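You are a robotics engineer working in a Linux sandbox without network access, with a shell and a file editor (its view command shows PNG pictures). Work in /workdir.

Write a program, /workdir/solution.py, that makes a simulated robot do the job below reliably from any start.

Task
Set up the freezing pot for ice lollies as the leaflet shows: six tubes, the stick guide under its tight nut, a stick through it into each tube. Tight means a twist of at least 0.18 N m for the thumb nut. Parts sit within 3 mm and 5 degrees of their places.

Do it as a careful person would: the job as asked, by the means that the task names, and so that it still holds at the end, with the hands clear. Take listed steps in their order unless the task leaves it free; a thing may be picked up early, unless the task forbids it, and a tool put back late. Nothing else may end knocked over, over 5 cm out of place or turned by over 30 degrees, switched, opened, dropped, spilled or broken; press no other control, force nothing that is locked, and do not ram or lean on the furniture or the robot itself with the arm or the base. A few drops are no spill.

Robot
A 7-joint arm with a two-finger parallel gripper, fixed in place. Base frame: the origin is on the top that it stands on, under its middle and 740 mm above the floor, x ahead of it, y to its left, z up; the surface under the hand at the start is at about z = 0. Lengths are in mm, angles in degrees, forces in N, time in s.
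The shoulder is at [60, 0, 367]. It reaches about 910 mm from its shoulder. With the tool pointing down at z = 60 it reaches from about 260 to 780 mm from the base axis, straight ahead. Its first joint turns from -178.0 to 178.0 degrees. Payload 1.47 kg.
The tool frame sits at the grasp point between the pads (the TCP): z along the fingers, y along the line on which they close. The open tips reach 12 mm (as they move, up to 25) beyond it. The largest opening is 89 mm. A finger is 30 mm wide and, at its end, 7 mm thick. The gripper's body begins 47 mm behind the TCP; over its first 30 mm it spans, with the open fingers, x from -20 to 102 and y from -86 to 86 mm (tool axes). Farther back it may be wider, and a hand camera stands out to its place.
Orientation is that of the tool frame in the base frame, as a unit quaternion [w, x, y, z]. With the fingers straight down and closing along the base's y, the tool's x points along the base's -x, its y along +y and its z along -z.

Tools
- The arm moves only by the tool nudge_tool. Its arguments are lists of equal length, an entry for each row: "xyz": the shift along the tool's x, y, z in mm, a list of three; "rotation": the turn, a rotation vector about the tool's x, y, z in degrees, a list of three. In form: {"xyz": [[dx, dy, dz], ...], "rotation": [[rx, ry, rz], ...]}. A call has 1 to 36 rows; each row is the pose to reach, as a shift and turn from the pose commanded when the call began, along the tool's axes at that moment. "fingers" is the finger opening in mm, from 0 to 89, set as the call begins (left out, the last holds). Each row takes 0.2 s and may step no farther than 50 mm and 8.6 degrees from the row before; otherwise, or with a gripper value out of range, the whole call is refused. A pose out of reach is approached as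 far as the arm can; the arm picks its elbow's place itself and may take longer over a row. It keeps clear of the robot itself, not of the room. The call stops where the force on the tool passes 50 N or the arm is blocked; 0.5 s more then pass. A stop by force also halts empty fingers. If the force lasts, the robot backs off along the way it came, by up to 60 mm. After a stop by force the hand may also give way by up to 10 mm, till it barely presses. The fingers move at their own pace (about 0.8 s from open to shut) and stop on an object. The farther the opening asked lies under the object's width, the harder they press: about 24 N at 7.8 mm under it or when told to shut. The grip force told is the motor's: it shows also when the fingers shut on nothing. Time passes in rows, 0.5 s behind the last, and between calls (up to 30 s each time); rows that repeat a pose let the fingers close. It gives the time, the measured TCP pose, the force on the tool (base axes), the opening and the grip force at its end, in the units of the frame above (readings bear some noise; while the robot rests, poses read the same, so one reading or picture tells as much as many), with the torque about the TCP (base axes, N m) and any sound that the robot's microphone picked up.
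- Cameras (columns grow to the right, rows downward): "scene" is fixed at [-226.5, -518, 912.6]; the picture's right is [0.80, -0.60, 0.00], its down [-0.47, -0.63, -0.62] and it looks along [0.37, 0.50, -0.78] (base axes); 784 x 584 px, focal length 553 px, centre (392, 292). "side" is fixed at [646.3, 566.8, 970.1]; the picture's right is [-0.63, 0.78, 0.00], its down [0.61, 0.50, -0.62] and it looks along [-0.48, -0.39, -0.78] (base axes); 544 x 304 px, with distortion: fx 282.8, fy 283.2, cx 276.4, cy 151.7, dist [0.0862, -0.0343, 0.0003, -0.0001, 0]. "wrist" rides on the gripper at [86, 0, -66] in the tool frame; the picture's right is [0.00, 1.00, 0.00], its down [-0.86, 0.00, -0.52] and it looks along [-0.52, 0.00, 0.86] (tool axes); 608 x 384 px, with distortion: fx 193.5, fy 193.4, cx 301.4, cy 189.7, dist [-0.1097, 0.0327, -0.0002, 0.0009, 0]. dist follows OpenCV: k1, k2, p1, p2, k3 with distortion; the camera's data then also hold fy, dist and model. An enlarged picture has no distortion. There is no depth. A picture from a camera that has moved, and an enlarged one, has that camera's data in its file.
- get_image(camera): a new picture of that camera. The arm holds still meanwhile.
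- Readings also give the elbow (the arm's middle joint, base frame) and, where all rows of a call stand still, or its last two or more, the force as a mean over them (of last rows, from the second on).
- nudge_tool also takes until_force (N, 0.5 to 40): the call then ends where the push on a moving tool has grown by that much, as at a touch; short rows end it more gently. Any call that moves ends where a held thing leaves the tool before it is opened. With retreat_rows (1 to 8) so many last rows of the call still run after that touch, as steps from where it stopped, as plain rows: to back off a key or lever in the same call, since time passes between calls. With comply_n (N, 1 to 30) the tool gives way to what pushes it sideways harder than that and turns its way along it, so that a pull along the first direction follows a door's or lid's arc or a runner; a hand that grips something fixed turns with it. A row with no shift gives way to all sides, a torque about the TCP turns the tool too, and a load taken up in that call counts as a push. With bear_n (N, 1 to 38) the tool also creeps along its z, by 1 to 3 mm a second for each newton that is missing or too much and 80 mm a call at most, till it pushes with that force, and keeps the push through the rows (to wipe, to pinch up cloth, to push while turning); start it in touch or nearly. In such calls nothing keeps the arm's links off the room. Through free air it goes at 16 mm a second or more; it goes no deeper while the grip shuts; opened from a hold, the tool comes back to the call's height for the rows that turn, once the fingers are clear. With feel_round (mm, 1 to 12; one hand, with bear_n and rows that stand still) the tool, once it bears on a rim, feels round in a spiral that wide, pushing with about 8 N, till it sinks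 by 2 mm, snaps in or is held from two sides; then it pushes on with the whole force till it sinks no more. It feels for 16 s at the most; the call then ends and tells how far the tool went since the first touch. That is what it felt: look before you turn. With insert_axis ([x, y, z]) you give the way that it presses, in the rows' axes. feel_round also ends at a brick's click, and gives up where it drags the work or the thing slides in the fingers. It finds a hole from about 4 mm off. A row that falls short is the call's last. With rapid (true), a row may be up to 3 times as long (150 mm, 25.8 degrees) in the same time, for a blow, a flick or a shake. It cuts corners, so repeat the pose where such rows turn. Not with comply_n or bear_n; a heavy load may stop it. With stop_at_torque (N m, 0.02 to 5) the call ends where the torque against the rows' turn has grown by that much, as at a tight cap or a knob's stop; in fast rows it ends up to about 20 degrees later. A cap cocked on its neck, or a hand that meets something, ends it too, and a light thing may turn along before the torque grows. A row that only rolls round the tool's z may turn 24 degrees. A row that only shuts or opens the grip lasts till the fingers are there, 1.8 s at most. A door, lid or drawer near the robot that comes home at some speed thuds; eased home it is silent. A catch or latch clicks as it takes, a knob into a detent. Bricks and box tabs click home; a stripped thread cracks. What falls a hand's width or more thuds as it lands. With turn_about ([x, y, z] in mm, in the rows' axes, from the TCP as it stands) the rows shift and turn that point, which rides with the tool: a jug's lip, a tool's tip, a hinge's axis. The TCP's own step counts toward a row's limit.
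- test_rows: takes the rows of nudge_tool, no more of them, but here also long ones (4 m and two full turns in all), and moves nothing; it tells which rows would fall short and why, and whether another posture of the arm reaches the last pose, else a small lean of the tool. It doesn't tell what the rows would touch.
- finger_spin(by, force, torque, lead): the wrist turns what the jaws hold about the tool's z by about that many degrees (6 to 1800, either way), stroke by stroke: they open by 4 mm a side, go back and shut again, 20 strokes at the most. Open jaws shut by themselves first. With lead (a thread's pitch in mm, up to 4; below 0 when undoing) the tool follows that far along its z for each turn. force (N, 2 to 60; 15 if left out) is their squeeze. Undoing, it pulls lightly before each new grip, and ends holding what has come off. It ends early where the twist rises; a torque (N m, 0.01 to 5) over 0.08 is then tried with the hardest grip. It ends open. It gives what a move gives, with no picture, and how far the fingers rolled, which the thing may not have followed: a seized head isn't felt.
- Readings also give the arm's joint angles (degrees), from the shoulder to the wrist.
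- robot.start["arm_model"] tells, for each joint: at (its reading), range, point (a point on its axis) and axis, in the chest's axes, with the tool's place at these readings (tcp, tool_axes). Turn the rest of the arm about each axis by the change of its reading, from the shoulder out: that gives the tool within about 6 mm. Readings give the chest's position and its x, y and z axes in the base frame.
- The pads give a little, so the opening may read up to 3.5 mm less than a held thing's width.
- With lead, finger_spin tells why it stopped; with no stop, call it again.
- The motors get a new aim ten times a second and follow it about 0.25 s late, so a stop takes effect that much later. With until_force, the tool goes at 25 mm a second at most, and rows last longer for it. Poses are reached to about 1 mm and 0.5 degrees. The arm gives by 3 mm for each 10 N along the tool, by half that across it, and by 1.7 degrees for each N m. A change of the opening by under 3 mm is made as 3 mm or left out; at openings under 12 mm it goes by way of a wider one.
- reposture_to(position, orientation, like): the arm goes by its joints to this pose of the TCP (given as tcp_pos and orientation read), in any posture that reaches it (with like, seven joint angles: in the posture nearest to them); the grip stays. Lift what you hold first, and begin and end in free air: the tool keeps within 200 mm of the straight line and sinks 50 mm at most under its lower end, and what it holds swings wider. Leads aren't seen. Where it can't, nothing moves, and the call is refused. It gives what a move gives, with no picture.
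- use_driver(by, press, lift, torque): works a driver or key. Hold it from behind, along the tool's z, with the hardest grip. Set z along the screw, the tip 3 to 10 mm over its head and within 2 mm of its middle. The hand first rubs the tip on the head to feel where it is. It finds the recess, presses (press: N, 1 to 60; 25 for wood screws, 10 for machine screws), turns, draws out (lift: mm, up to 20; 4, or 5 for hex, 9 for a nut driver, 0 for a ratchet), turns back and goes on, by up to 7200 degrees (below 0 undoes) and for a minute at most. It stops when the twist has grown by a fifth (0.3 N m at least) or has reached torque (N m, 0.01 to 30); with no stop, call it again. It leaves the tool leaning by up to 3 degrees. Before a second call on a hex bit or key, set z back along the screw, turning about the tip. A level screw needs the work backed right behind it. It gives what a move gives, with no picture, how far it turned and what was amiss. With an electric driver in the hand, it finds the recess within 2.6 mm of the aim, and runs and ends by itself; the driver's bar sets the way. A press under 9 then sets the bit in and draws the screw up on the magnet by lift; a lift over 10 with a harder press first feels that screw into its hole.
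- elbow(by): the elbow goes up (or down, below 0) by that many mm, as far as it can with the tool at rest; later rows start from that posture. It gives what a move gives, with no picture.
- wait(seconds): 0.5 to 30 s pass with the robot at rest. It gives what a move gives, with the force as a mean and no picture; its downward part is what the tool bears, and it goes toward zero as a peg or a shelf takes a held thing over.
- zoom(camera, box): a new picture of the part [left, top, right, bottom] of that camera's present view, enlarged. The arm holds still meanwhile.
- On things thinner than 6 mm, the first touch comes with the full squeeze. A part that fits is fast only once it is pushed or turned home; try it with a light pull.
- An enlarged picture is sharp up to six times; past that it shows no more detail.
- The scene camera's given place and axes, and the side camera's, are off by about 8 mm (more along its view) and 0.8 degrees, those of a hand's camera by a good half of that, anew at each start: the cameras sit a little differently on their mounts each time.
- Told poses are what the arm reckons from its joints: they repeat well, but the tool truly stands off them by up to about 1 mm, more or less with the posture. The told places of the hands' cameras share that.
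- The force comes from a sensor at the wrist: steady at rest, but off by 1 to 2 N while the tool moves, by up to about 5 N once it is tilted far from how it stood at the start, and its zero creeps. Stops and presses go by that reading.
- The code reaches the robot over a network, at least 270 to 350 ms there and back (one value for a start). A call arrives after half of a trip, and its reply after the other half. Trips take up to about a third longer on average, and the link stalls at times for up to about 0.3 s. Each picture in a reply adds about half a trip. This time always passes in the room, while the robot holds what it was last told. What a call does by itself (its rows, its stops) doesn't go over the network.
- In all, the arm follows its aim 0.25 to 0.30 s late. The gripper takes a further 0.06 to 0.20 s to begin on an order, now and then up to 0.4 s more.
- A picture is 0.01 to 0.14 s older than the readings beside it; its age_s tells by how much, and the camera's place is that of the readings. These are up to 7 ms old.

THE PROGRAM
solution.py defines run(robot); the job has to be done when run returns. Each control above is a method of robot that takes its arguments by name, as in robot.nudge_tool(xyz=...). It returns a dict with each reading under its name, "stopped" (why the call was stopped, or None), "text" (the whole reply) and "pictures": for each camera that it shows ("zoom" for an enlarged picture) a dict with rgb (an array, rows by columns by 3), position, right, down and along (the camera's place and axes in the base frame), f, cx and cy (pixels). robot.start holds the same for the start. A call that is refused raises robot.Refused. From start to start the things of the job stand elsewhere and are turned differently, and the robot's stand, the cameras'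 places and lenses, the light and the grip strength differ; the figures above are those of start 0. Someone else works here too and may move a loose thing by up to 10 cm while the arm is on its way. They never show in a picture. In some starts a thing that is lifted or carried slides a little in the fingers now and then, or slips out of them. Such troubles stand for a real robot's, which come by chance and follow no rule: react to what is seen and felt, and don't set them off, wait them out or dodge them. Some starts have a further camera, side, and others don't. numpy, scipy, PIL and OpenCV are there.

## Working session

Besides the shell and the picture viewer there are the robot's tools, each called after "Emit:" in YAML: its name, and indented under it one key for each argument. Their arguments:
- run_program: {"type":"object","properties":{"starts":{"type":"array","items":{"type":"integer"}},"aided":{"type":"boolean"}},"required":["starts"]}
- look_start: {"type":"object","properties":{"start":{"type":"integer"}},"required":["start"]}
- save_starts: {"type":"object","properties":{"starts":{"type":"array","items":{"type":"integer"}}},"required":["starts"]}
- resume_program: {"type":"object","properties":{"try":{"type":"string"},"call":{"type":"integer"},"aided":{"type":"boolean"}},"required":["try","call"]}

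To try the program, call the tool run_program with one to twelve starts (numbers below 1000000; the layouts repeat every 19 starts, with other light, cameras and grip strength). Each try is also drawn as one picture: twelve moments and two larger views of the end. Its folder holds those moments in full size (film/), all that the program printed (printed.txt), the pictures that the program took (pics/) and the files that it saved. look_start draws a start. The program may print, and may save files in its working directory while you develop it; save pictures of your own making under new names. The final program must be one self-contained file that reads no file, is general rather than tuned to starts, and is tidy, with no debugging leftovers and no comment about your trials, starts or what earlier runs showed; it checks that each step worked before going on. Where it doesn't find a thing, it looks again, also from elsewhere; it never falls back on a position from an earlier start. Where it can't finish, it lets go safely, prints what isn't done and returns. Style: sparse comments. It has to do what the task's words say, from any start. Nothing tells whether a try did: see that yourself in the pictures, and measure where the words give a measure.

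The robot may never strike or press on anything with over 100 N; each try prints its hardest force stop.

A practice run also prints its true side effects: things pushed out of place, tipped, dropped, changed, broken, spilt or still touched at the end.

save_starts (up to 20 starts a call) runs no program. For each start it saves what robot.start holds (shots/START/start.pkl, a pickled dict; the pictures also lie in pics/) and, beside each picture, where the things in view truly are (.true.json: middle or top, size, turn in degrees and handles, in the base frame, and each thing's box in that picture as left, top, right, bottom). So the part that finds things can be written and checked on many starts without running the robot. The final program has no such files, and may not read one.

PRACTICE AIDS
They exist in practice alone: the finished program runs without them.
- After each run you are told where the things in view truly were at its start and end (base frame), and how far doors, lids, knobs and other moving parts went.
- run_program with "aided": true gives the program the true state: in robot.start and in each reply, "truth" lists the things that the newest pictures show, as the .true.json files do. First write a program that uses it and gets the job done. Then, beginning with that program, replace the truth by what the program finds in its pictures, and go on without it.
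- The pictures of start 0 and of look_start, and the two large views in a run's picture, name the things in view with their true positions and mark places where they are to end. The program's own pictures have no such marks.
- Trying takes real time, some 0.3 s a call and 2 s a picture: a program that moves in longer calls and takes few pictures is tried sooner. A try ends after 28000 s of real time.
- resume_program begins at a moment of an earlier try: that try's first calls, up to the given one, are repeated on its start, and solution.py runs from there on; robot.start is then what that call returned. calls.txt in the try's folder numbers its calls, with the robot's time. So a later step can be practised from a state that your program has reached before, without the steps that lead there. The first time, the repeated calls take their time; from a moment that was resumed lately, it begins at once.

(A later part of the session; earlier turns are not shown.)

Emit:
run_program:
  starts: [38,39,40,41,42,43,44,45,46,47]
  aided: true

```text
start 38: the program ran to its end; ended at 52 s after 37 calls; force stops 0; side effects: none; picture: runs/013_start38/film.png
truly, at the start (base frame, mm): freezing pot middle [393.0, 31.0, 56.0], turned 169.0 degrees; lolly tube middle [499.0, 285.0, 38.0], turned -112.0 degrees; lolly tube middle [215.0, 125.0, 38.0], turned 127.0 degrees; lolly tube middle [168.0, 536.0, 38.0], turned 52.0 degrees; lolly tube middle [292.0, 226.0, 38.0], turned -58.0 degrees; lolly tube middle [104.0, 332.0, 13.0], turned 80.0 degrees; lolly tube middle [347.0, 198.0, 38.0], turned 94.0 degrees; stick guide middle [424.0, -226.0, 6.0], turned 90.0 degrees; bamboo stick middle [211.0, -402.0, 68.0], turned -96.0 degrees; bamboo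 stick middle [207.0, -446.0, 68.0], turned -96.0 degrees; bamboo stick middle [256.0, -407.0, 68.0], turned -96.0 degrees; bamboo stick middle [252.0, -450.0, 68.0], turned -96.0 degrees; bamboo stick middle [301.0, -411.0, 68.0], turned -96.0 degrees; bamboo stick middle [297.0, -455.0, 68.0], turned -96.0 degrees; thumb nut middle [180.0, -27.0, 7.0], turned -96.0 degrees; leaflet middle [642.0, 126.0, 133.0], turned -90.0 degrees
truly, at the end (base frame, mm): freezing pot middle [393.0, 31.0, 56.0], turned 169.0 degrees; lolly tube middle [499.0, 285.0, 38.0], turned -112.0 degrees; lolly tube middle [215.0, 125.0, 38.0], turned 127.0 degrees; lolly tube middle [168.0, 536.0, 38.0], turned 52.0 degrees; lolly tube middle [292.0, 226.0, 38.0], turned -58.0 degrees; lolly tube middle [104.0, 332.0, 13.0], turned 80.0 degrees; lolly tube middle [347.0, 198.0, 38.0], turned 94.0 degrees; stick guide middle [424.0, -226.0, 6.0], turned 90.0 degrees; bamboo stick middle [211.0, -402.0, 68.0], turned -96.0 degrees; bamboo stick middle [207.0, -446.0, 68.0], turned -96.0 degrees; bamboo stick middle [256.0, -407.0, 68.0], turned -96.0 degrees; bamboo stick middle [252.0, -450.0, 68.0], turned -96.0 degrees; bamboo stick middle [301.0, -411.0, 68.0], turned -96.0 degrees; bamboo stick middle [297.0, -455.0, 68.0], turned -96.0 degrees; thumb nut middle [180.0, -27.0, 7.0], turned -96.0 degrees; leaflet middle [642.0, 126.0, 133.0], turned -90.0 degrees

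start 39: the program ran to its end; ended at 47 s after 34 calls; force stops 0; side effects: none; picture: runs/013_start39/film.png
truly, at the start (base frame, mm): freezing pot middle [569.0, -61.0, 56.0], turned 34.0 degrees; lolly tube middle [462.0, -281.0, 38.0], turned -55.0 degrees; lolly tube middle [588.0, -251.0, 38.0], turned 42.0 degrees; lolly tube middle [670.0, -355.0, 38.0], turned 167.0 degrees; lolly tube middle [777.0, -46.0, 38.0], turned 4.0 degrees; lolly tube middle [527.0, -228.0, 38.0], turned 85.0 degrees; lolly tube middle [681.0, -162.0, 38.0], turned 156.0 degrees; stick guide middle [388.0, 27.0, 6.0], turned 130.0 degrees; bamboo stick middle [345.0, 321.0, 68.0], turned 166.0 degrees; bamboo stick middle [303.0, 332.0, 68.0], turned 166.0 degrees; bamboo stick middle [335.0, 277.0, 68.0], turned 166.0 degrees; bamboo stick middle [292.0, 288.0, 68.0], turned 166.0 degrees; bamboo stick middle [324.0, 234.0, 68.0], turned 166.0 degrees; bamboo stick middle [281.0, 244.0, 68.0], turned 166.0 degrees; thumb nut middle [451.0, -156.0, 7.0], turned -172.0 degrees; leaflet middle [245.0, -328.0, 133.0], turned 141.0 degrees
truly, at the end (base frame, mm): freezing pot middle [569.0, -61.0, 56.0], turned 34.0 degrees; lolly tube middle [462.0, -281.0, 38.0], turned -55.0 degrees; lolly tube middle [588.0, -251.0, 38.0], turned 42.0 degrees; lolly tube middle [670.0, -355.0, 38.0], turned 167.0 degrees; lolly tube middle [777.0, -46.0, 38.0], turned 4.0 degrees; lolly tube middle [527.0, -228.0, 38.0], turned 85.0 degrees; lolly tube middle [681.0, -162.0, 38.0], turned 156.0 degrees; stick guide middle [388.0, 27.0, 6.0], turned 130.0 degrees; bamboo stick middle [345.0, 321.0, 68.0], turned 166.0 degrees; bamboo stick middle [303.0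, 332.0, 68.0], turned 166.0 degrees; bamboo stick middle [335.0, 277.0, 68.0], turned 166.0 degrees; bamboo stick middle [292.0, 288.0, 68.0], turned 166.0 degrees; bamboo stick middle [324.0, 234.0, 68.0], turned 166.0 degrees; bamboo stick middle [281.0, 244.0, 68.0], turned 166.0 degrees; thumb nut middle [451.0, -156.0, 7.0], turned -172.0 degrees; tube block middle [764.0, -311.0, 16.0], turned 135.0 degrees

start 40: the program ran to its end; ended at 53 s after 35 calls; force stops 0; side effects: none; picture: runs/013_start40/film.png
truly, at the start (base frame, mm): freezing pot middle [536.0, -260.0, 56.0], turned -126.0 degrees; lolly tube middle [319.0, -58.0, 38.0], turned -120.0 degrees; lolly tube middle [174.0, 52.0, 13.0], turned 145.0 degrees; lolly tube middle [527.0, -48.0, 38.0], turned 96.0 degrees; lolly tube middle [545.0, 136.0, 38.0], turned -56.0 degrees; lolly tube middle [496.0, 116.0, 38.0], turned -121.0 degrees; lolly tube middle [346.0, 249.0, 38.0], turned -21.0 degrees; stick guide middle [735.0, -158.0, 6.0], turned -66.0 degrees; bamboo stick middle [647.0, -412.0, 68.0], turned -27.0 degrees; bamboo stick middle [686.0, -432.0, 68.0], turned -27.0 degrees; bamboo stick middle [667.0, -372.0, 68.0], turned -27.0 degrees; bamboo stick middle [706.0, -392.0, 68.0], turned -27.0 degrees; bamboo stick middle [687.0, -332.0, 68.0], turned -27.0 degrees; bamboo stick middle [727.0, -352.0, 68.0], turned -27.0 degrees; thumb nut middle [182.0, -49.0, 7.0], turned 174.0 degrees; tube block middle [297.0, 99.0, 16.0], turned -45.0 degrees
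truly, at the end (base frame, mm): freezing pot middle [536.0, -260.0, 56.0], turned -126.0 degrees; lolly tube middle [319.0, -58.0, 38.0], turned -120.0 degrees; lolly tube middle [174.0, 52.0, 13.0], turned 145.0 degrees; lolly tube middle [527.0, -48.0, 38.0], turned 96.0 degrees; lolly tube middle [545.0, 136.0, 38.0], turned -56.0 degrees; lolly tube middle [496.0, 116.0, 38.0], turned -121.0 degrees; lolly tube middle [346.0, 249.0, 38.0], turned -21.0 degrees; stick guide middle [735.0, -158.0, 6.0], turned -66.0 degrees; bamboo stick middle [647.0, -412.0, 68.0], turned -27.0 degrees; bamboo stick middle [686.0, -432.0, 68.0], turned -27.0 degrees; bamboo stick middle [667.0, -372.0, 68.0], turned -27.0 degrees; bamboo stick middle [706.0, -392.0, 68.0], turned -27.0 degrees; bamboo stick middle [687.0, -332.0, 68.0], turned -27.0 degrees; bamboo stick middle [727.0, -352.0, 68.0], turned -27.0 degrees; thumb nut middle [182.0, -49.0, 7.0], turned 174.0 degrees; stick block middle [687.0, -382.0, 19.0], turned -27.0 degrees

start 41: the program ran to its end; ended at 53 s after 36 calls; force stops 0; side effects: none; picture: runs/013_start41/film.png
truly, at the start (base frame, mm): freezing pot middle [385.0, 139.0, 56.0], turned -4.0 degrees; lolly tube middle [650.0, 85.0, 38.0], turned 12.0 degrees; lolly tube middle [629.0, 15.0, 38.0], turned 67.0 degrees; lolly tube middle [600.0, 429.0, 38.0], turned -120.0 degrees; lolly tube middle [799.0, 188.0, 38.0], turned -125.0 degrees; lolly tube middle [540.0, 59.0, 38.0], turned -155.0 degrees; lolly tube middle [517.0, 394.0, 38.0], turned 32.0 degrees; stick guide middle [233.0, -26.0, 6.0], turned -135.0 degrees; bamboo stick middle [193.0, -299.0, 68.0], turned -112.0 degrees; bamboo stick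 middle [177.0, -340.0, 68.0], turned -112.0 degrees; bamboo stick middle [235.0, -316.0, 68.0], turned -112.0 degrees; bamboo stick middle [218.0, -357.0, 68.0], turned -112.0 degrees; bamboo stick middle [276.0, -333.0, 68.0], turned -112.0 degrees; bamboo stick middle [260.0, -374.0, 68.0], turned -112.0 degrees; thumb nut middle [513.0, 289.0, 7.0], turned -96.0 degrees; leaflet middle [665.0, -207.0, 133.0], turned -141.0 degrees
truly, at the end (base frame, mm): freezing pot middle [385.0, 139.0, 56.0], turned -4.0 degrees; lolly tube middle [650.0, 85.0, 38.0], turned 12.0 degrees; lolly tube middle [629.0, 15.0, 38.0], turned 67.0 degrees; lolly tube middle [600.0, 429.0, 38.0], turned -120.0 degrees; lolly tube middle [799.0, 188.0, 38.0], turned -125.0 degrees; lolly tube middle [540.0, 59.0, 38.0], turned -155.0 degrees; lolly tube middle [517.0, 394.0, 38.0], turned 32.0 degrees; stick guide middle [233.0, -26.0, 6.0], turned -135.0 degrees; bamboo stick middle [193.0, -299.0, 68.0], turned -112.0 degrees; bamboo stick middle [177.0, -340.0, 68.0], turned -112.0 degrees; bamboo stick middle [235.0, -316.0, 68.0], turned -112.0 degrees; bamboo stick middle [218.0, -357.0, 68.0], turned -112.0 degrees; bamboo stick middle [276.0, -333.0, 68.0], turned -112.0 degrees; bamboo stick middle [260.0, -374.0, 68.0], turned -112.0 degrees; thumb nut middle [513.0, 289.0, 7.0], turned -96.0 degrees; tube block middle [665.0, 269.0, 16.0], turned -135.0 degrees

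start 42: the program ran to its end; ended at 46 s after 33 calls; force stops 0; side effects: none; picture: runs/013_start42/film.png
truly, at the start (base frame, mm): freezing pot middle [308.0, 196.0, 56.0], turned -11.0 degrees; lolly tube middle [251.0, 355.0, 38.0], turned 45.0 degrees; lolly tube middle [58.0, 582.0, 38.0], turned 179.0 degrees; lolly tube middle [360.0, 680.0, 38.0], turned -118.0 degrees; lolly tube middle [278.0, 432.0, 38.0], turned -176.0 degrees; lolly tube middle [359.0, 415.0, 38.0], turned 149.0 degrees; lolly tube middle [118.0, 518.0, 38.0], turned -137.0 degrees; stick guide middle [241.0, -53.0, 6.0], turned -92.0 degrees; bamboo stick middle [245.0, -171.0, 68.0], turned -127.0 degrees; bamboo stick middle [219.0, -206.0, 68.0], turned -127.0 degrees; bamboo stick middle [281.0, -198.0, 68.0], turned -127.0 degrees; bamboo stick middle [255.0, -233.0, 68.0], turned -127.0 degrees; bamboo stick middle [317.0, -224.0, 68.0], turned -127.0 degrees; bamboo stick middle [291.0, -260.0, 68.0], turned -127.0 degrees; thumb nut middle [383.0, 542.0, 7.0], turned 167.0 degrees; leaflet middle [616.0, 217.0, 133.0], turned -79.0 degrees
truly, at the end (base frame, mm): freezing pot middle [308.0, 196.0, 56.0], turned -11.0 degrees; lolly tube middle [251.0, 355.0, 38.0], turned 45.0 degrees; lolly tube middle [58.0, 582.0, 38.0], turned 179.0 degrees; lolly tube middle [360.0, 680.0, 38.0], turned -118.0 degrees; lolly tube middle [278.0, 432.0, 38.0], turned -176.0 degrees; lolly tube middle [359.0, 415.0, 38.0], turned 149.0 degrees; lolly tube middle [118.0, 518.0, 38.0], turned -137.0 degrees; stick guide middle [241.0, -53.0, 6.0], turned -92.0 degrees; bamboo stick middle [245.0, -171.0, 68.0], turned -127.0 degrees; bamboo stick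 middle [219.0, -206.0, 68.0], turned -127.0 degrees; bamboo stick middle [281.0, -198.0, 68.0], turned -127.0 degrees; bamboo stick middle [255.0, -233.0, 68.0], turned -127.0 degrees; bamboo stick middle [317.0, -224.0, 68.0], turned -127.0 degrees; bamboo stick middle [291.0, -260.0, 68.0], turned -127.0 degrees; thumb nut middle [383.0, 542.0, 7.0], turned 167.0 degrees; leaflet middle [616.0, 217.0, 133.0], turned -79.0 degrees

start 43: the program ran to its end; ended at 49 s after 35 calls; force stops 0; side effects: none; picture: runs/013_start43/film.png
truly, at the start (base frame, mm): freezing pot middle [312.0, -62.0, 56.0], turned -136.0 degrees; lolly tube middle [369.0, 147.0, 38.0], turned -94.0 degrees; lolly tube middle [451.0, -1.0, 38.0], turned 83.0 degrees; lolly tube middle [394.0, 209.0, 38.0], turned -111.0 degrees; lolly tube middle [514.0, 275.0, 38.0], turned -124.0 degrees; lolly tube middle [359.0, 84.0, 38.0], turned -120.0 degrees; lolly tube middle [748.0, 88.0, 38.0], turned -129.0 degrees; stick guide middle [144.0, -166.0, 6.0], turned -130.0 degrees; bamboo stick middle [67.0, -289.0, 68.0], turned -116.0 degrees; bamboo stick middle [48.0, -328.0, 68.0], turned -116.0 degrees; bamboo stick middle [107.0, -308.0, 68.0], turned -116.0 degrees; bamboo stick middle [88.0, -348.0, 68.0], turned -116.0 degrees; bamboo stick middle [148.0, -328.0, 68.0], turned -116.0 degrees; bamboo stick middle [129.0, -368.0, 68.0], turned -116.0 degrees; thumb nut middle [520.0, 94.0, 7.0], turned -158.0 degrees; leaflet middle [626.0, -196.0, 133.0], turned -154.0 degrees
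truly, at the end (base frame, mm): freezing pot middle [312.0, -62.0, 56.0], turned -136.0 degrees; lolly tube middle [369.0, 147.0, 38.0], turned -94.0 degrees; lolly tube middle [451.0, -1.0, 38.0], turned 83.0 degrees; lolly tube middle [394.0, 209.0, 38.0], turned -111.0 degrees; lolly tube middle [514.0, 275.0, 38.0], turned -124.0 degrees; lolly tube middle [359.0, 84.0, 38.0], turned -120.0 degrees; lolly tube middle [748.0, 88.0, 38.0], turned -129.0 degrees; stick guide middle [144.0, -166.0, 6.0], turned -130.0 degrees; bamboo stick middle [67.0, -289.0, 68.0], turned -116.0 degrees; bamboo stick middle [48.0, -328.0, 68.0], turned -116.0 degrees; bamboo stick middle [107.0, -308.0, 68.0], turned -116.0 degrees; bamboo stick middle [88.0, -348.0, 68.0], turned -116.0 degrees; bamboo stick middle [148.0, -328.0, 68.0], turned -116.0 degrees; bamboo stick middle [129.0, -368.0, 68.0], turned -116.0 degrees; thumb nut middle [520.0, 94.0, 7.0], turned -158.0 degrees; leaflet middle [626.0, -196.0, 133.0], turned -154.0 degrees

start 44: the program ran to its end; ended at 52 s after 34 calls; force stops 0; side effects: none; picture: runs/013_start44/film.png
truly, at the start (base frame, mm): freezing pot middle [441.0, -247.0, 56.0], turned 172.0 degrees; lolly tube middle [477.0, -533.0, 38.0], turned 123.0 degrees; lolly tube middle [196.0, -265.0, 38.0], turned -149.0 degrees; lolly tube middle [289.0, -752.0, 38.0], turned -26.0 degrees; lolly tube middle [472.0, -631.0, 38.0], turned 120.0 degrees; lolly tube middle [142.0, -383.0, 38.0], turned 99.0 degrees; lolly tube middle [285.0, -447.0, 38.0], turned -81.0 degrees; stick guide middle [215.0, -70.0, 6.0], turned 80.0 degrees; bamboo stick middle [329.0, 124.0, 68.0], turned 66.0 degrees; bamboo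 stick middle [346.0, 165.0, 68.0], turned 66.0 degrees; bamboo stick middle [287.0, 142.0, 68.0], turned 66.0 degrees; bamboo stick middle [305.0, 183.0, 68.0], turned 66.0 degrees; bamboo stick middle [246.0, 161.0, 68.0], turned 66.0 degrees; bamboo stick middle [264.0, 201.0, 68.0], turned 66.0 degrees; thumb nut middle [166.0, -213.0, 7.0], turned -83.0 degrees; tube block middle [270.0, -610.0, 16.0], turned 90.0 degrees
truly, at the end (base frame, mm): freezing pot middle [441.0, -247.0, 56.0], turned 172.0 degrees; lolly tube middle [477.0, -533.0, 38.0], turned 123.0 degrees; lolly tube middle [196.0, -265.0, 38.0], turned -149.0 degrees; lolly tube middle [289.0, -752.0, 38.0], turned -26.0 degrees; lolly tube middle [472.0, -631.0, 38.0], turned 120.0 degrees; lolly tube middle [142.0, -383.0, 38.0], turned 99.0 degrees; lolly tube middle [285.0, -447.0, 38.0], turned -81.0 degrees; stick guide middle [215.0, -70.0, 6.0], turned 80.0 degrees; bamboo stick middle [329.0, 124.0, 68.0], turned 66.0 degrees; bamboo stick middle [346.0, 165.0, 68.0], turned 66.0 degrees; bamboo stick middle [287.0, 142.0, 68.0], turned 66.0 degrees; bamboo stick middle [305.0, 183.0, 68.0], turned 66.0 degrees; bamboo stick middle [246.0, 161.0, 68.0], turned 66.0 degrees; bamboo stick middle [264.0, 201.0, 68.0], turned 66.0 degrees; thumb nut middle [166.0, -213.0, 7.0], turned -83.0 degrees

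start 45: the program ran to its end; ended at 50 s after 36 calls; force stops 0; side effects: none; picture: runs/013_start45/film.png
truly, at the start (base frame, mm): freezing pot middle [344.0, 175.0, 56.0], turned 89.0 degrees; lolly tube middle [209.0, 353.0, 38.0], turned -136.0 degrees; lolly tube middle [467.0, 704.0, 38.0], turned -161.0 degrees; lolly tube middle [325.0, 313.0, 38.0], turned 96.0 degrees; lolly tube middle [282.0, 388.0, 38.0], turned 99.0 degrees; lolly tube middle [177.0, 594.0, 38.0], turned 175.0 degrees; lolly tube middle [192.0, 154.0, 38.0], turned 24.0 degrees; stick guide middle [290.0, -53.0, 6.0], turned -92.0 degrees; bamboo stick middle [240.0, -192.0, 68.0], turned -96.0 degrees; bamboo stick middle [236.0, -236.0, 68.0], turned -96.0 degrees; bamboo stick middle [285.0, -197.0, 68.0], turned -96.0 degrees; bamboo stick middle [280.0, -240.0, 68.0], turned -96.0 degrees; bamboo stick middle [330.0, -201.0, 68.0], turned -96.0 degrees; bamboo stick middle [325.0, -245.0, 68.0], turned -96.0 degrees; thumb nut middle [117.0, 390.0, 7.0], turned -50.0 degrees; stick block middle [283.0, -219.0, 19.0], turned -96.0 degrees
truly, at the end (base frame, mm): freezing pot middle [344.0, 175.0, 56.0], turned 89.0 degrees; lolly tube middle [209.0, 353.0, 38.0], turned -136.0 degrees; lolly tube middle [467.0, 704.0, 38.0], turned -161.0 degrees; lolly tube middle [325.0, 313.0, 38.0], turned 96.0 degrees; lolly tube middle [282.0, 388.0, 38.0], turned 99.0 degrees; lolly tube middle [177.0, 594.0, 38.0], turned 175.0 degrees; lolly tube middle [192.0, 154.0, 38.0], turned 24.0 degrees; stick guide middle [290.0, -53.0, 6.0], turned -92.0 degrees; bamboo stick middle [240.0, -192.0, 68.0], turned -96.0 degrees; bamboo stick middle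 [236.0, -236.0, 68.0], turned -96.0 degrees; bamboo stick middle [285.0, -197.0, 68.0], turned -96.0 degrees; bamboo stick middle [280.0, -240.0, 68.0], turned -96.0 degrees; bamboo stick middle [330.0, -201.0, 68.0], turned -96.0 degrees; bamboo stick middle [325.0, -245.0, 68.0], turned -96.0 degrees; thumb nut middle [117.0, 390.0, 7.0], turned -50.0 degrees; leaflet middle [575.0, 273.0, 133.0], turned -90.0 degrees

start 46: the program ran to its end; ended at 46 s after 33 calls; force stops 0; side effects: none; picture: runs/013_start46/film.png
truly, at the start (base frame, mm): freezing pot middle [382.0, 114.0, 56.0], turned -34.0 degrees; lolly tube middle [121.0, 342.0, 38.0], turned 133.0 degrees; lolly tube middle [226.0, 281.0, 38.0], turned 3.0 degrees; lolly tube middle [183.0, 569.0, 38.0], turned -89.0 degrees; lolly tube middle [322.0, 309.0, 38.0], turned -93.0 degrees; lolly tube middle [438.0, 457.0, 38.0], turned 138.0 degrees; lolly tube middle [401.0, 387.0, 38.0], turned 46.0 degrees; stick guide middle [245.0, -125.0, 6.0], turned -59.0 degrees; bamboo stick middle [183.0, -318.0, 68.0], turned -56.0 degrees; bamboo stick middle [207.0, -354.0, 68.0], turned -56.0 degrees; bamboo stick middle [220.0, -293.0, 68.0], turned -56.0 degrees; bamboo stick middle [245.0, -329.0, 68.0], turned -56.0 degrees; bamboo stick middle [258.0, -268.0, 68.0], turned -56.0 degrees; bamboo stick middle [282.0, -304.0, 68.0], turned -56.0 degrees; thumb nut middle [188.0, 197.0, 7.0], turned 100.0 degrees; leaflet middle [648.0, 165.0, 133.0], turned -88.0 degrees
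truly, at the end (base frame, mm): freezing pot middle [382.0, 114.0, 56.0], turned -34.0 degrees; lolly tube middle [121.0, 342.0, 38.0], turned 133.0 degrees; lolly tube middle [226.0, 281.0, 38.0], turned 3.0 degrees; lolly tube middle [183.0, 569.0, 38.0], turned -89.0 degrees; lolly tube middle [322.0, 309.0, 38.0], turned -93.0 degrees; lolly tube middle [438.0, 457.0, 38.0], turned 138.0 degrees; lolly tube middle [401.0, 387.0, 38.0], turned 46.0 degrees; stick guide middle [245.0, -125.0, 6.0], turned -59.0 degrees; bamboo stick middle [183.0, -318.0, 68.0], turned -56.0 degrees; bamboo stick middle [207.0, -354.0, 68.0], turned -56.0 degrees; bamboo stick middle [220.0, -293.0, 68.0], turned -56.0 degrees; bamboo stick middle [245.0, -329.0, 68.0], turned -56.0 degrees; bamboo stick middle [258.0, -268.0, 68.0], turned -56.0 degrees; bamboo stick middle [282.0, -304.0, 68.0], turned -56.0 degrees; thumb nut middle [188.0, 197.0, 7.0], turned 100.0 degrees; leaflet middle [648.0, 165.0, 133.0], turned -88.0 degrees

start 47: the program ran to its end; ended at 51 s after 34 calls; force stops 0; side effects: none; picture: runs/013_start47/film.png
truly, at the start (base frame, mm): freezing pot middle [441.0, -64.0, 56.0], turned -26.0 degrees; lolly tube middle [431.0, 306.0, 38.0], turned -142.0 degrees; lolly tube middle [411.0, 364.0, 38.0], turned -90.0 degrees; lolly tube middle [508.0, 158.0, 38.0], turned -114.0 degrees; lolly tube middle [405.0, 209.0, 38.0], turned 42.0 degrees; lolly tube middle [451.0, 176.0, 38.0], turned -173.0 degrees; lolly tube middle [489.0, 276.0, 38.0], turned -161.0 degrees; stick guide middle [281.0, 156.0, 6.0], turned -25.0 degrees; bamboo stick middle [205.0, -226.0, 68.0], turned -107.0 degrees; bamboo stick middle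 [192.0, -268.0, 68.0], turned -107.0 degrees; bamboo stick middle [248.0, -239.0, 68.0], turned -107.0 degrees; bamboo stick middle [235.0, -281.0, 68.0], turned -107.0 degrees; bamboo stick middle [291.0, -252.0, 68.0], turned -107.0 degrees; bamboo stick middle [279.0, -294.0, 68.0], turned -107.0 degrees; thumb nut middle [730.0, 250.0, 7.0], turned 55.0 degrees; leaflet middle [650.0, -207.0, 133.0], turned -139.0 degrees
truly, at the end (base frame, mm): freezing pot middle [441.0, -64.0, 56.0], turned -26.0 degrees; lolly tube middle [431.0, 306.0, 38.0], turned -142.0 degrees; lolly tube middle [411.0, 364.0, 38.0], turned -90.0 degrees; lolly tube middle [508.0, 158.0, 38.0], turned -114.0 degrees; lolly tube middle [405.0, 209.0, 38.0], turned 42.0 degrees; lolly tube middle [451.0, 176.0, 38.0], turned -173.0 degrees; lolly tube middle [489.0, 276.0, 38.0], turned -161.0 degrees; stick guide middle [281.0, 156.0, 6.0], turned -25.0 degrees; bamboo stick middle [205.0, -226.0, 68.0], turned -107.0 degrees; bamboo stick middle [192.0, -268.0, 68.0], turned -107.0 degrees; bamboo stick middle [248.0, -239.0, 68.0], turned -107.0 degrees; bamboo stick middle [235.0, -281.0, 68.0], turned -107.0 degrees; bamboo stick middle [291.0, -252.0, 68.0], turned -107.0 degrees; bamboo stick middle [279.0, -294.0, 68.0], turned -107.0 degrees; thumb nut middle [730.0, 250.0, 7.0], turned 55.0 degrees; leaflet middle [650.0, -207.0, 133.0], turned -139.0 degrees
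```

```bash
cd /workdir && ls && wc -l src/*.py && cat src/a_geo.py src/b_view.py
```

```text
base.py
cal.pkl
cal.py
col.py
collect1.py
exp1.py
geo.py
geo2.py
kin.py
lib.py
mont.py
pics
runs
shots
show.py
sil.py
solution.py
src
start0
summ.py
t1.py
t2.py
t3.py
vis.py
   67 src/a_geo.py
  177 src/b_view.py
  108 src/c_fit.py
  202 src/d_arm.py
   93 src/e_job.py
   38 src/z_debug.py
  685 total
"""Sets up the freezing pot: six tubes, the stick guide, its nut and six sticks.

Lengths are in mm and angles in degrees. A pose is [x, y, z, yaw, tilt, roll]; at zero the tool
points down with its camera toward +x, and a positive tilt raises the camera.
"""
from dataclasses import dataclass
from itertools import product

import cv2
import numpy as np
from scipy import ndimage
from scipy.optimize import least_squares
from scipy.spatial.transform import Rotation

AXIS = np.array([60., 0.])
SHOULDER_Z, UPPER_ARM, FOREARM, WRIST_OFFSET, HAND_LENGTH = 367, 297.7, 351.2, 76, 247
FLIP = np.diag([1., -1., -1.])
UP = np.array([0., 0., 1.])

RING, POT_RADIUS, HOLE_RADIUS, POT_TOP, STUD_TOP = 56, 90, 14.7, 58, 112
HEIGHT = dict(tube=76, guide=12, nut=14, stick=120)
SEAT = dict(tube=8, guide=85.5, nut=105, stick=12)
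LEAFLET_LEAN = np.tan(np.radians(30))


class Trouble(Exception):
    """A step did not go as planned."""


def unit(angle):
    a = np.radians(angle)
    return np.stack([np.cos(a), np.sin(a)], -1)


def wrap(angle, period=360):
    return (angle + period / 2) % period - period / 2


def bearing(v):
    return np.degrees(np.arctan2(v[1], v[0]))


def polar(p):
    d = np.asarray(p)[:2] - AXIS
    return bearing(d), np.hypot(*d)


def ramp(x, low, high):
    return np.clip((x - low) / (high - low), 0, 1)


def pose(xy, z, yaw, tilt=0):
    return np.array([xy[0], xy[1], z, yaw, tilt, 0], float)


def moved(q, shift):
    return np.r_[q[:3] + shift, q[3:]]


def frame(q):
    return Rotation.from_euler('ZYX', [q[3], -q[4], q[5]], degrees=True).as_matrix() @ FLIP


def local(points, xy, yaw):
    """Table coordinates along and across a thing that stands at xy, turned by yaw."""
    d = np.asarray(points)[..., :2] - xy
    return d @ unit(yaw), d @ unit(yaw + 90)


class Camera:
    """What has been learnt about the wrist camera: mounting error, table colour, fingers in view."""

    def __init__(self):
        self.mount = np.zeros(6)
        self.table = np.zeros(3, np.float32)
        self.fingers = None


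class View:
    def __init__(self, picture, camera, wide=False):
        self.camera, self.wide = camera, wide
        self.rgb = picture['rgb'].astype(np.float32)
        u, _, vt = np.linalg.svd(np.array([picture['right'], picture['down'], picture['along']]).T)
        self.told = np.array(picture['position'], float), u @ vt
        self.focal = np.array([picture['f'], picture.get('fy', picture['f'])])
        self.centre = np.array([picture['cx'], picture['cy']]) - .5
        self.dist = picture.get('dist')
        self.hidden = np.zeros(self.rgb.shape[:2], np.uint8)
        log = np.log(cv2.GaussianBlur(self.rgb, (0, 0), .7) + 8)
        self.colour = np.stack([log[..., 0] - log[..., 1], log[..., 1] - log[..., 2], log[..., 1]], -1)

    def place(self):
        position, axes = self.told
        mount = self.camera.mount
        return position + axes @ mount[:3], axes @ Rotation.from_rotvec(mount[3:], degrees=True).as_matrix()

    def project(self, points):
        position, axes = self.place()
        d = (np.asarray(points, float) - position) @ axes
        u = d[..., :2] / np.maximum(d[..., 2:], 1e-3)
        if self.dist is not None:
            k1, k2, p1, p2, k3 = self.dist
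            x, y = u[..., 0], u[..., 1]
            r2 = np.minimum(x * x + y * y, 4.5)
            gain = 1 + r2 * (k1 + r2 * (k2 + r2 * k3))
            u = np.stack([x * gain + 2 * p1 * x * y + p2 * (r2 + 2 * x * x),
                          y * gain + 2 * p2 * x * y + p1 * (r2 + 2 * y * y)], -1)
        return u * self.focal + self.centre

    def sample(self, image, points):
        u = np.clip(self.project(points), -10, 5000).astype(np.float32)
        return cv2.remap(image, u[..., 0], u[..., 1], cv2.INTER_LINEAR, borderValue=(np.nan,) * 4)

    def hide(self, corners):
        """Leaves out what lies behind the convex body with these corners."""
        steps = np.linspace(0, 1, 12)[:, None]
        points = np.vstack([a + steps * (b - a) for a, b in product(corners, repeat=2)])
        position, axes = self.place()
        ahead = (points - position) @ axes[:, 2] > .4 * np.linalg.norm(points - position, axis=1)
        if ahead.any():
            cv2.fillConvexPoly(self.hidden, cv2.convexHull(self.project(points[ahead]).astype(np.int32)), 1)

    def feature(self, name):
        """How much each pixel has the named look, from 0 to 1, judged against the table's colour."""
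        red, yellow, light = np.moveaxis(self.colour - self.camera.table, -1, 0)
        looks = dict(
            table=lambda: ramp(abs(red), .09, .05) * ramp(yellow, -.11, -.06) * ramp(yellow, .25, .15) * ramp(light, -1.1, -.8),
            grey=lambda: ramp(yellow, -.06, -.12) * ramp(red, -.3, -.2) * ramp(light, -1.2, -.8),
            red=lambda: ramp(red, .25, .5) * ramp(yellow, .7, .5) * ramp(light, -2.6, -2.2),
            wood=lambda: ramp(red, .07, .12) * ramp(red, .45, .3) * ramp(yellow, -.02, .06) * ramp(yellow, .8, .55) * ramp(light, -1.3, -1),
            brass=lambda: ramp(yellow, .3, .7) * ramp(red, .6, .45),
            blue=lambda: ramp(yellow, -.3, -.5) * ramp(red, -.1, -.3),
            dark=lambda: ramp(light, -.45, -1.2))
        image = looks[name]().astype(np.float32)
        image[self.hidden > 0] = np.nan
        if self.wide and self.camera.fingers is not None:
            image[self.camera.fingers] = np.nan
        return image


def grid(centre, half, step):
    a, b = (c + np.arange(-h, h + step / 2, step) for c, h in zip(centre, np.broadcast_to(half, 2)))
    return np.stack(np.meshgrid(a, b, indexing='ij'), -1)


def at_height(xy, z):
    return np.concatenate([xy, np.broadcast_to(np.asarray(z, float)[..., None], xy.shape[:-1] + (1,))], -1)


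def overhead(views, name, cells, z):
    """The mean of a feature over the views, in the level plane z, and where that plane was seen."""
    maps = np.array([view.sample(view.feature(name), at_height(cells, z)) for view in views])
    count = np.isfinite(maps).sum(0)
    return (np.nansum(maps, 0) / np.maximum(count, 1)).astype(np.float32), (count > 0).astype(np.float32)


def band(inner, outer):
    return lambda x, y: (np.hypot(x, y) >= inner) & (np.hypot(x, y) <= outer)


def spots(centres, radius):
    return lambda x, y: np.min([np.hypot(x - a, y - b) for a, b in centres], 0) <= radius


def slab(half_x, half_y, y0=0):
    return lambda x, y: (abs(x) <= half_x) & (abs(y - y0) <= half_y)


def border(half_x, half_y, width):
    return lambda x, y: slab(half_x + width, half_y + width)(x, y) & ~slab(half_x, half_y)(x, y)


def on_board(along, z, radius):
    return 'red', z, spots([(a, z * LEAFLET_LEAN - 98) for a in along], radius)


SIXFOLD = unit(np.arange(6) * 60)
BETWEEN = unit(np.arange(6) * 60 + 30)

# For each kind: its radius, the turn after which it looks the same, and the regions that mark it
# as (feature, height, shape). A leading minus asks for the feature's absence.
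TEMPLATES = {
    'pot': (105, 60, [('grey', 58, band(76, 86)), ('-grey', 58, band(95, 104)), ('grey', 58, spots(62 * BETWEEN, 8)),
                      ('dark', 58, spots(RING * SIXFOLD, 11))]),
    'leaflet': (250, 360, [on_board([120, 150, 180], 140, 13), on_board([110, 142], 62, 13), on_board([-45, -5], 82, 11),
                           ('-table', 10, slab(205, 6, -84)), ('table', 0, slab(205, 8, -112)),
                           ('-table', 110, slab(205, 8, -34)), ('-red', 110, spots([(-100, -34), (60, -34)], 18))]),
    'tube': (36, 0, [('dark', 76, band(0, 8)), ('-dark', 76, band(14, 20)), ('table', 0, band(20, 36))]),
    'fallen tube': (60, 180, [('-table', 20, slab(33, 5)), ('grey', 22, slab(33, 4)), ('table', 8, border(44, 19, 9))]),
    'guide': (70, 60, [('red', 12, spots(np.r_[30 * SIXFOLD, 42 * SIXFOLD], 5)), ('red', 12, band(13, 19)),
                       ('-red', 12, spots(48 * BETWEEN, 10))]),
    'nut': (30, 0, [('brass', 14, band(6, 14)), ('-brass', 14, band(21, 29)), ('table', 0, band(24, 30))]),
    'tube block': (120, 180, [('wood', 32, border(76, 47, 7)), ('wood', 32, slab(80, 6)), ('-wood', 32, border(90, 61, 10))]),
    'stick block': (95, 180, [('wood', 38, slab(38, 63)), ('-wood', 38, border(45, 70, 10))]),
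}


def match(kind, views, centre, half, step, turns=None):
    """Scores the kind's template over an area; gives the cells, their scores and their best turns."""
    radius, period, regions = TEMPLATES[kind]
    pad = int(radius / step) + 1
    cells = grid(centre, np.asarray(half) + pad * step, step)
    offsets = grid((0, 0), pad * step, step)
    maps = {(name.lstrip('-'), z): None for name, z, _ in regions}
    maps = {key: overhead(views, key[0], cells, key[1]) for key in maps}
    best, turn = np.zeros((2,) + cells.shape[:2])
    count = max(1, int(np.radians(period) * radius / (2.5 * step)))
    for yaw in np.arange(count) * period / count if turns is None else turns:
        score = 1
        for name, z, shape in regions:
            value, seen = maps[name.lstrip('-'), z]
            kernel = shape(*local(offsets, 0, yaw)).astype(np.float32)
            kernel /= kernel.sum()
            value = seen - value if name[0] == '-' else value
            score = score * cv2.filter2D(value, -1, kernel).clip(0) / cv2.filter2D(seen, -1, kernel).clip(.6)
        turn[score > best] = yaw
        best = np.maximum(best, score)
    inner = np.s_[pad:-pad, pad:-pad]
    return cells[inner], best[inner], turn[inner]


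def peaks(cells, score, turn, apart, least):
    found = []
    score = score.copy()
    while score.max() > least:
        i = np.unravel_index(score.argmax(), score.shape)
        found.append((score[i], cells[i], turn[i]))
        score[np.linalg.norm(cells - cells[i], axis=-1) < apart] = 0
    return found


def learn_colours(camera, views):
    cells = grid((400, 0), (220, 450), 10)
    colours = np.vstack([view.sample(view.colour, at_height(cells, 0)).reshape(-1, 3) for view in views])
    colours = colours[np.isfinite(colours).all(1)]
    colours = colours[colours[:, 2] > np.percentile(colours[:, 2], 80) - .5]
    table = np.median(colours, 0)
    for _ in range(4):
        table = np.median(colours[np.abs(colours - table)[:, :2].max(1) < .05], 0)
    camera.table = table
    fingers = np.percentile([view.colour[..., 2] for view in views], 80, axis=0) < table[2] - .9
    fingers[:int(views[0].centre[1])] = False
    fingers[int(views[0].centre[1] + .75 * views[0].focal[1]):] = True
    camera.fingers = ndimage.binary_dilation(fingers, iterations=5)
```

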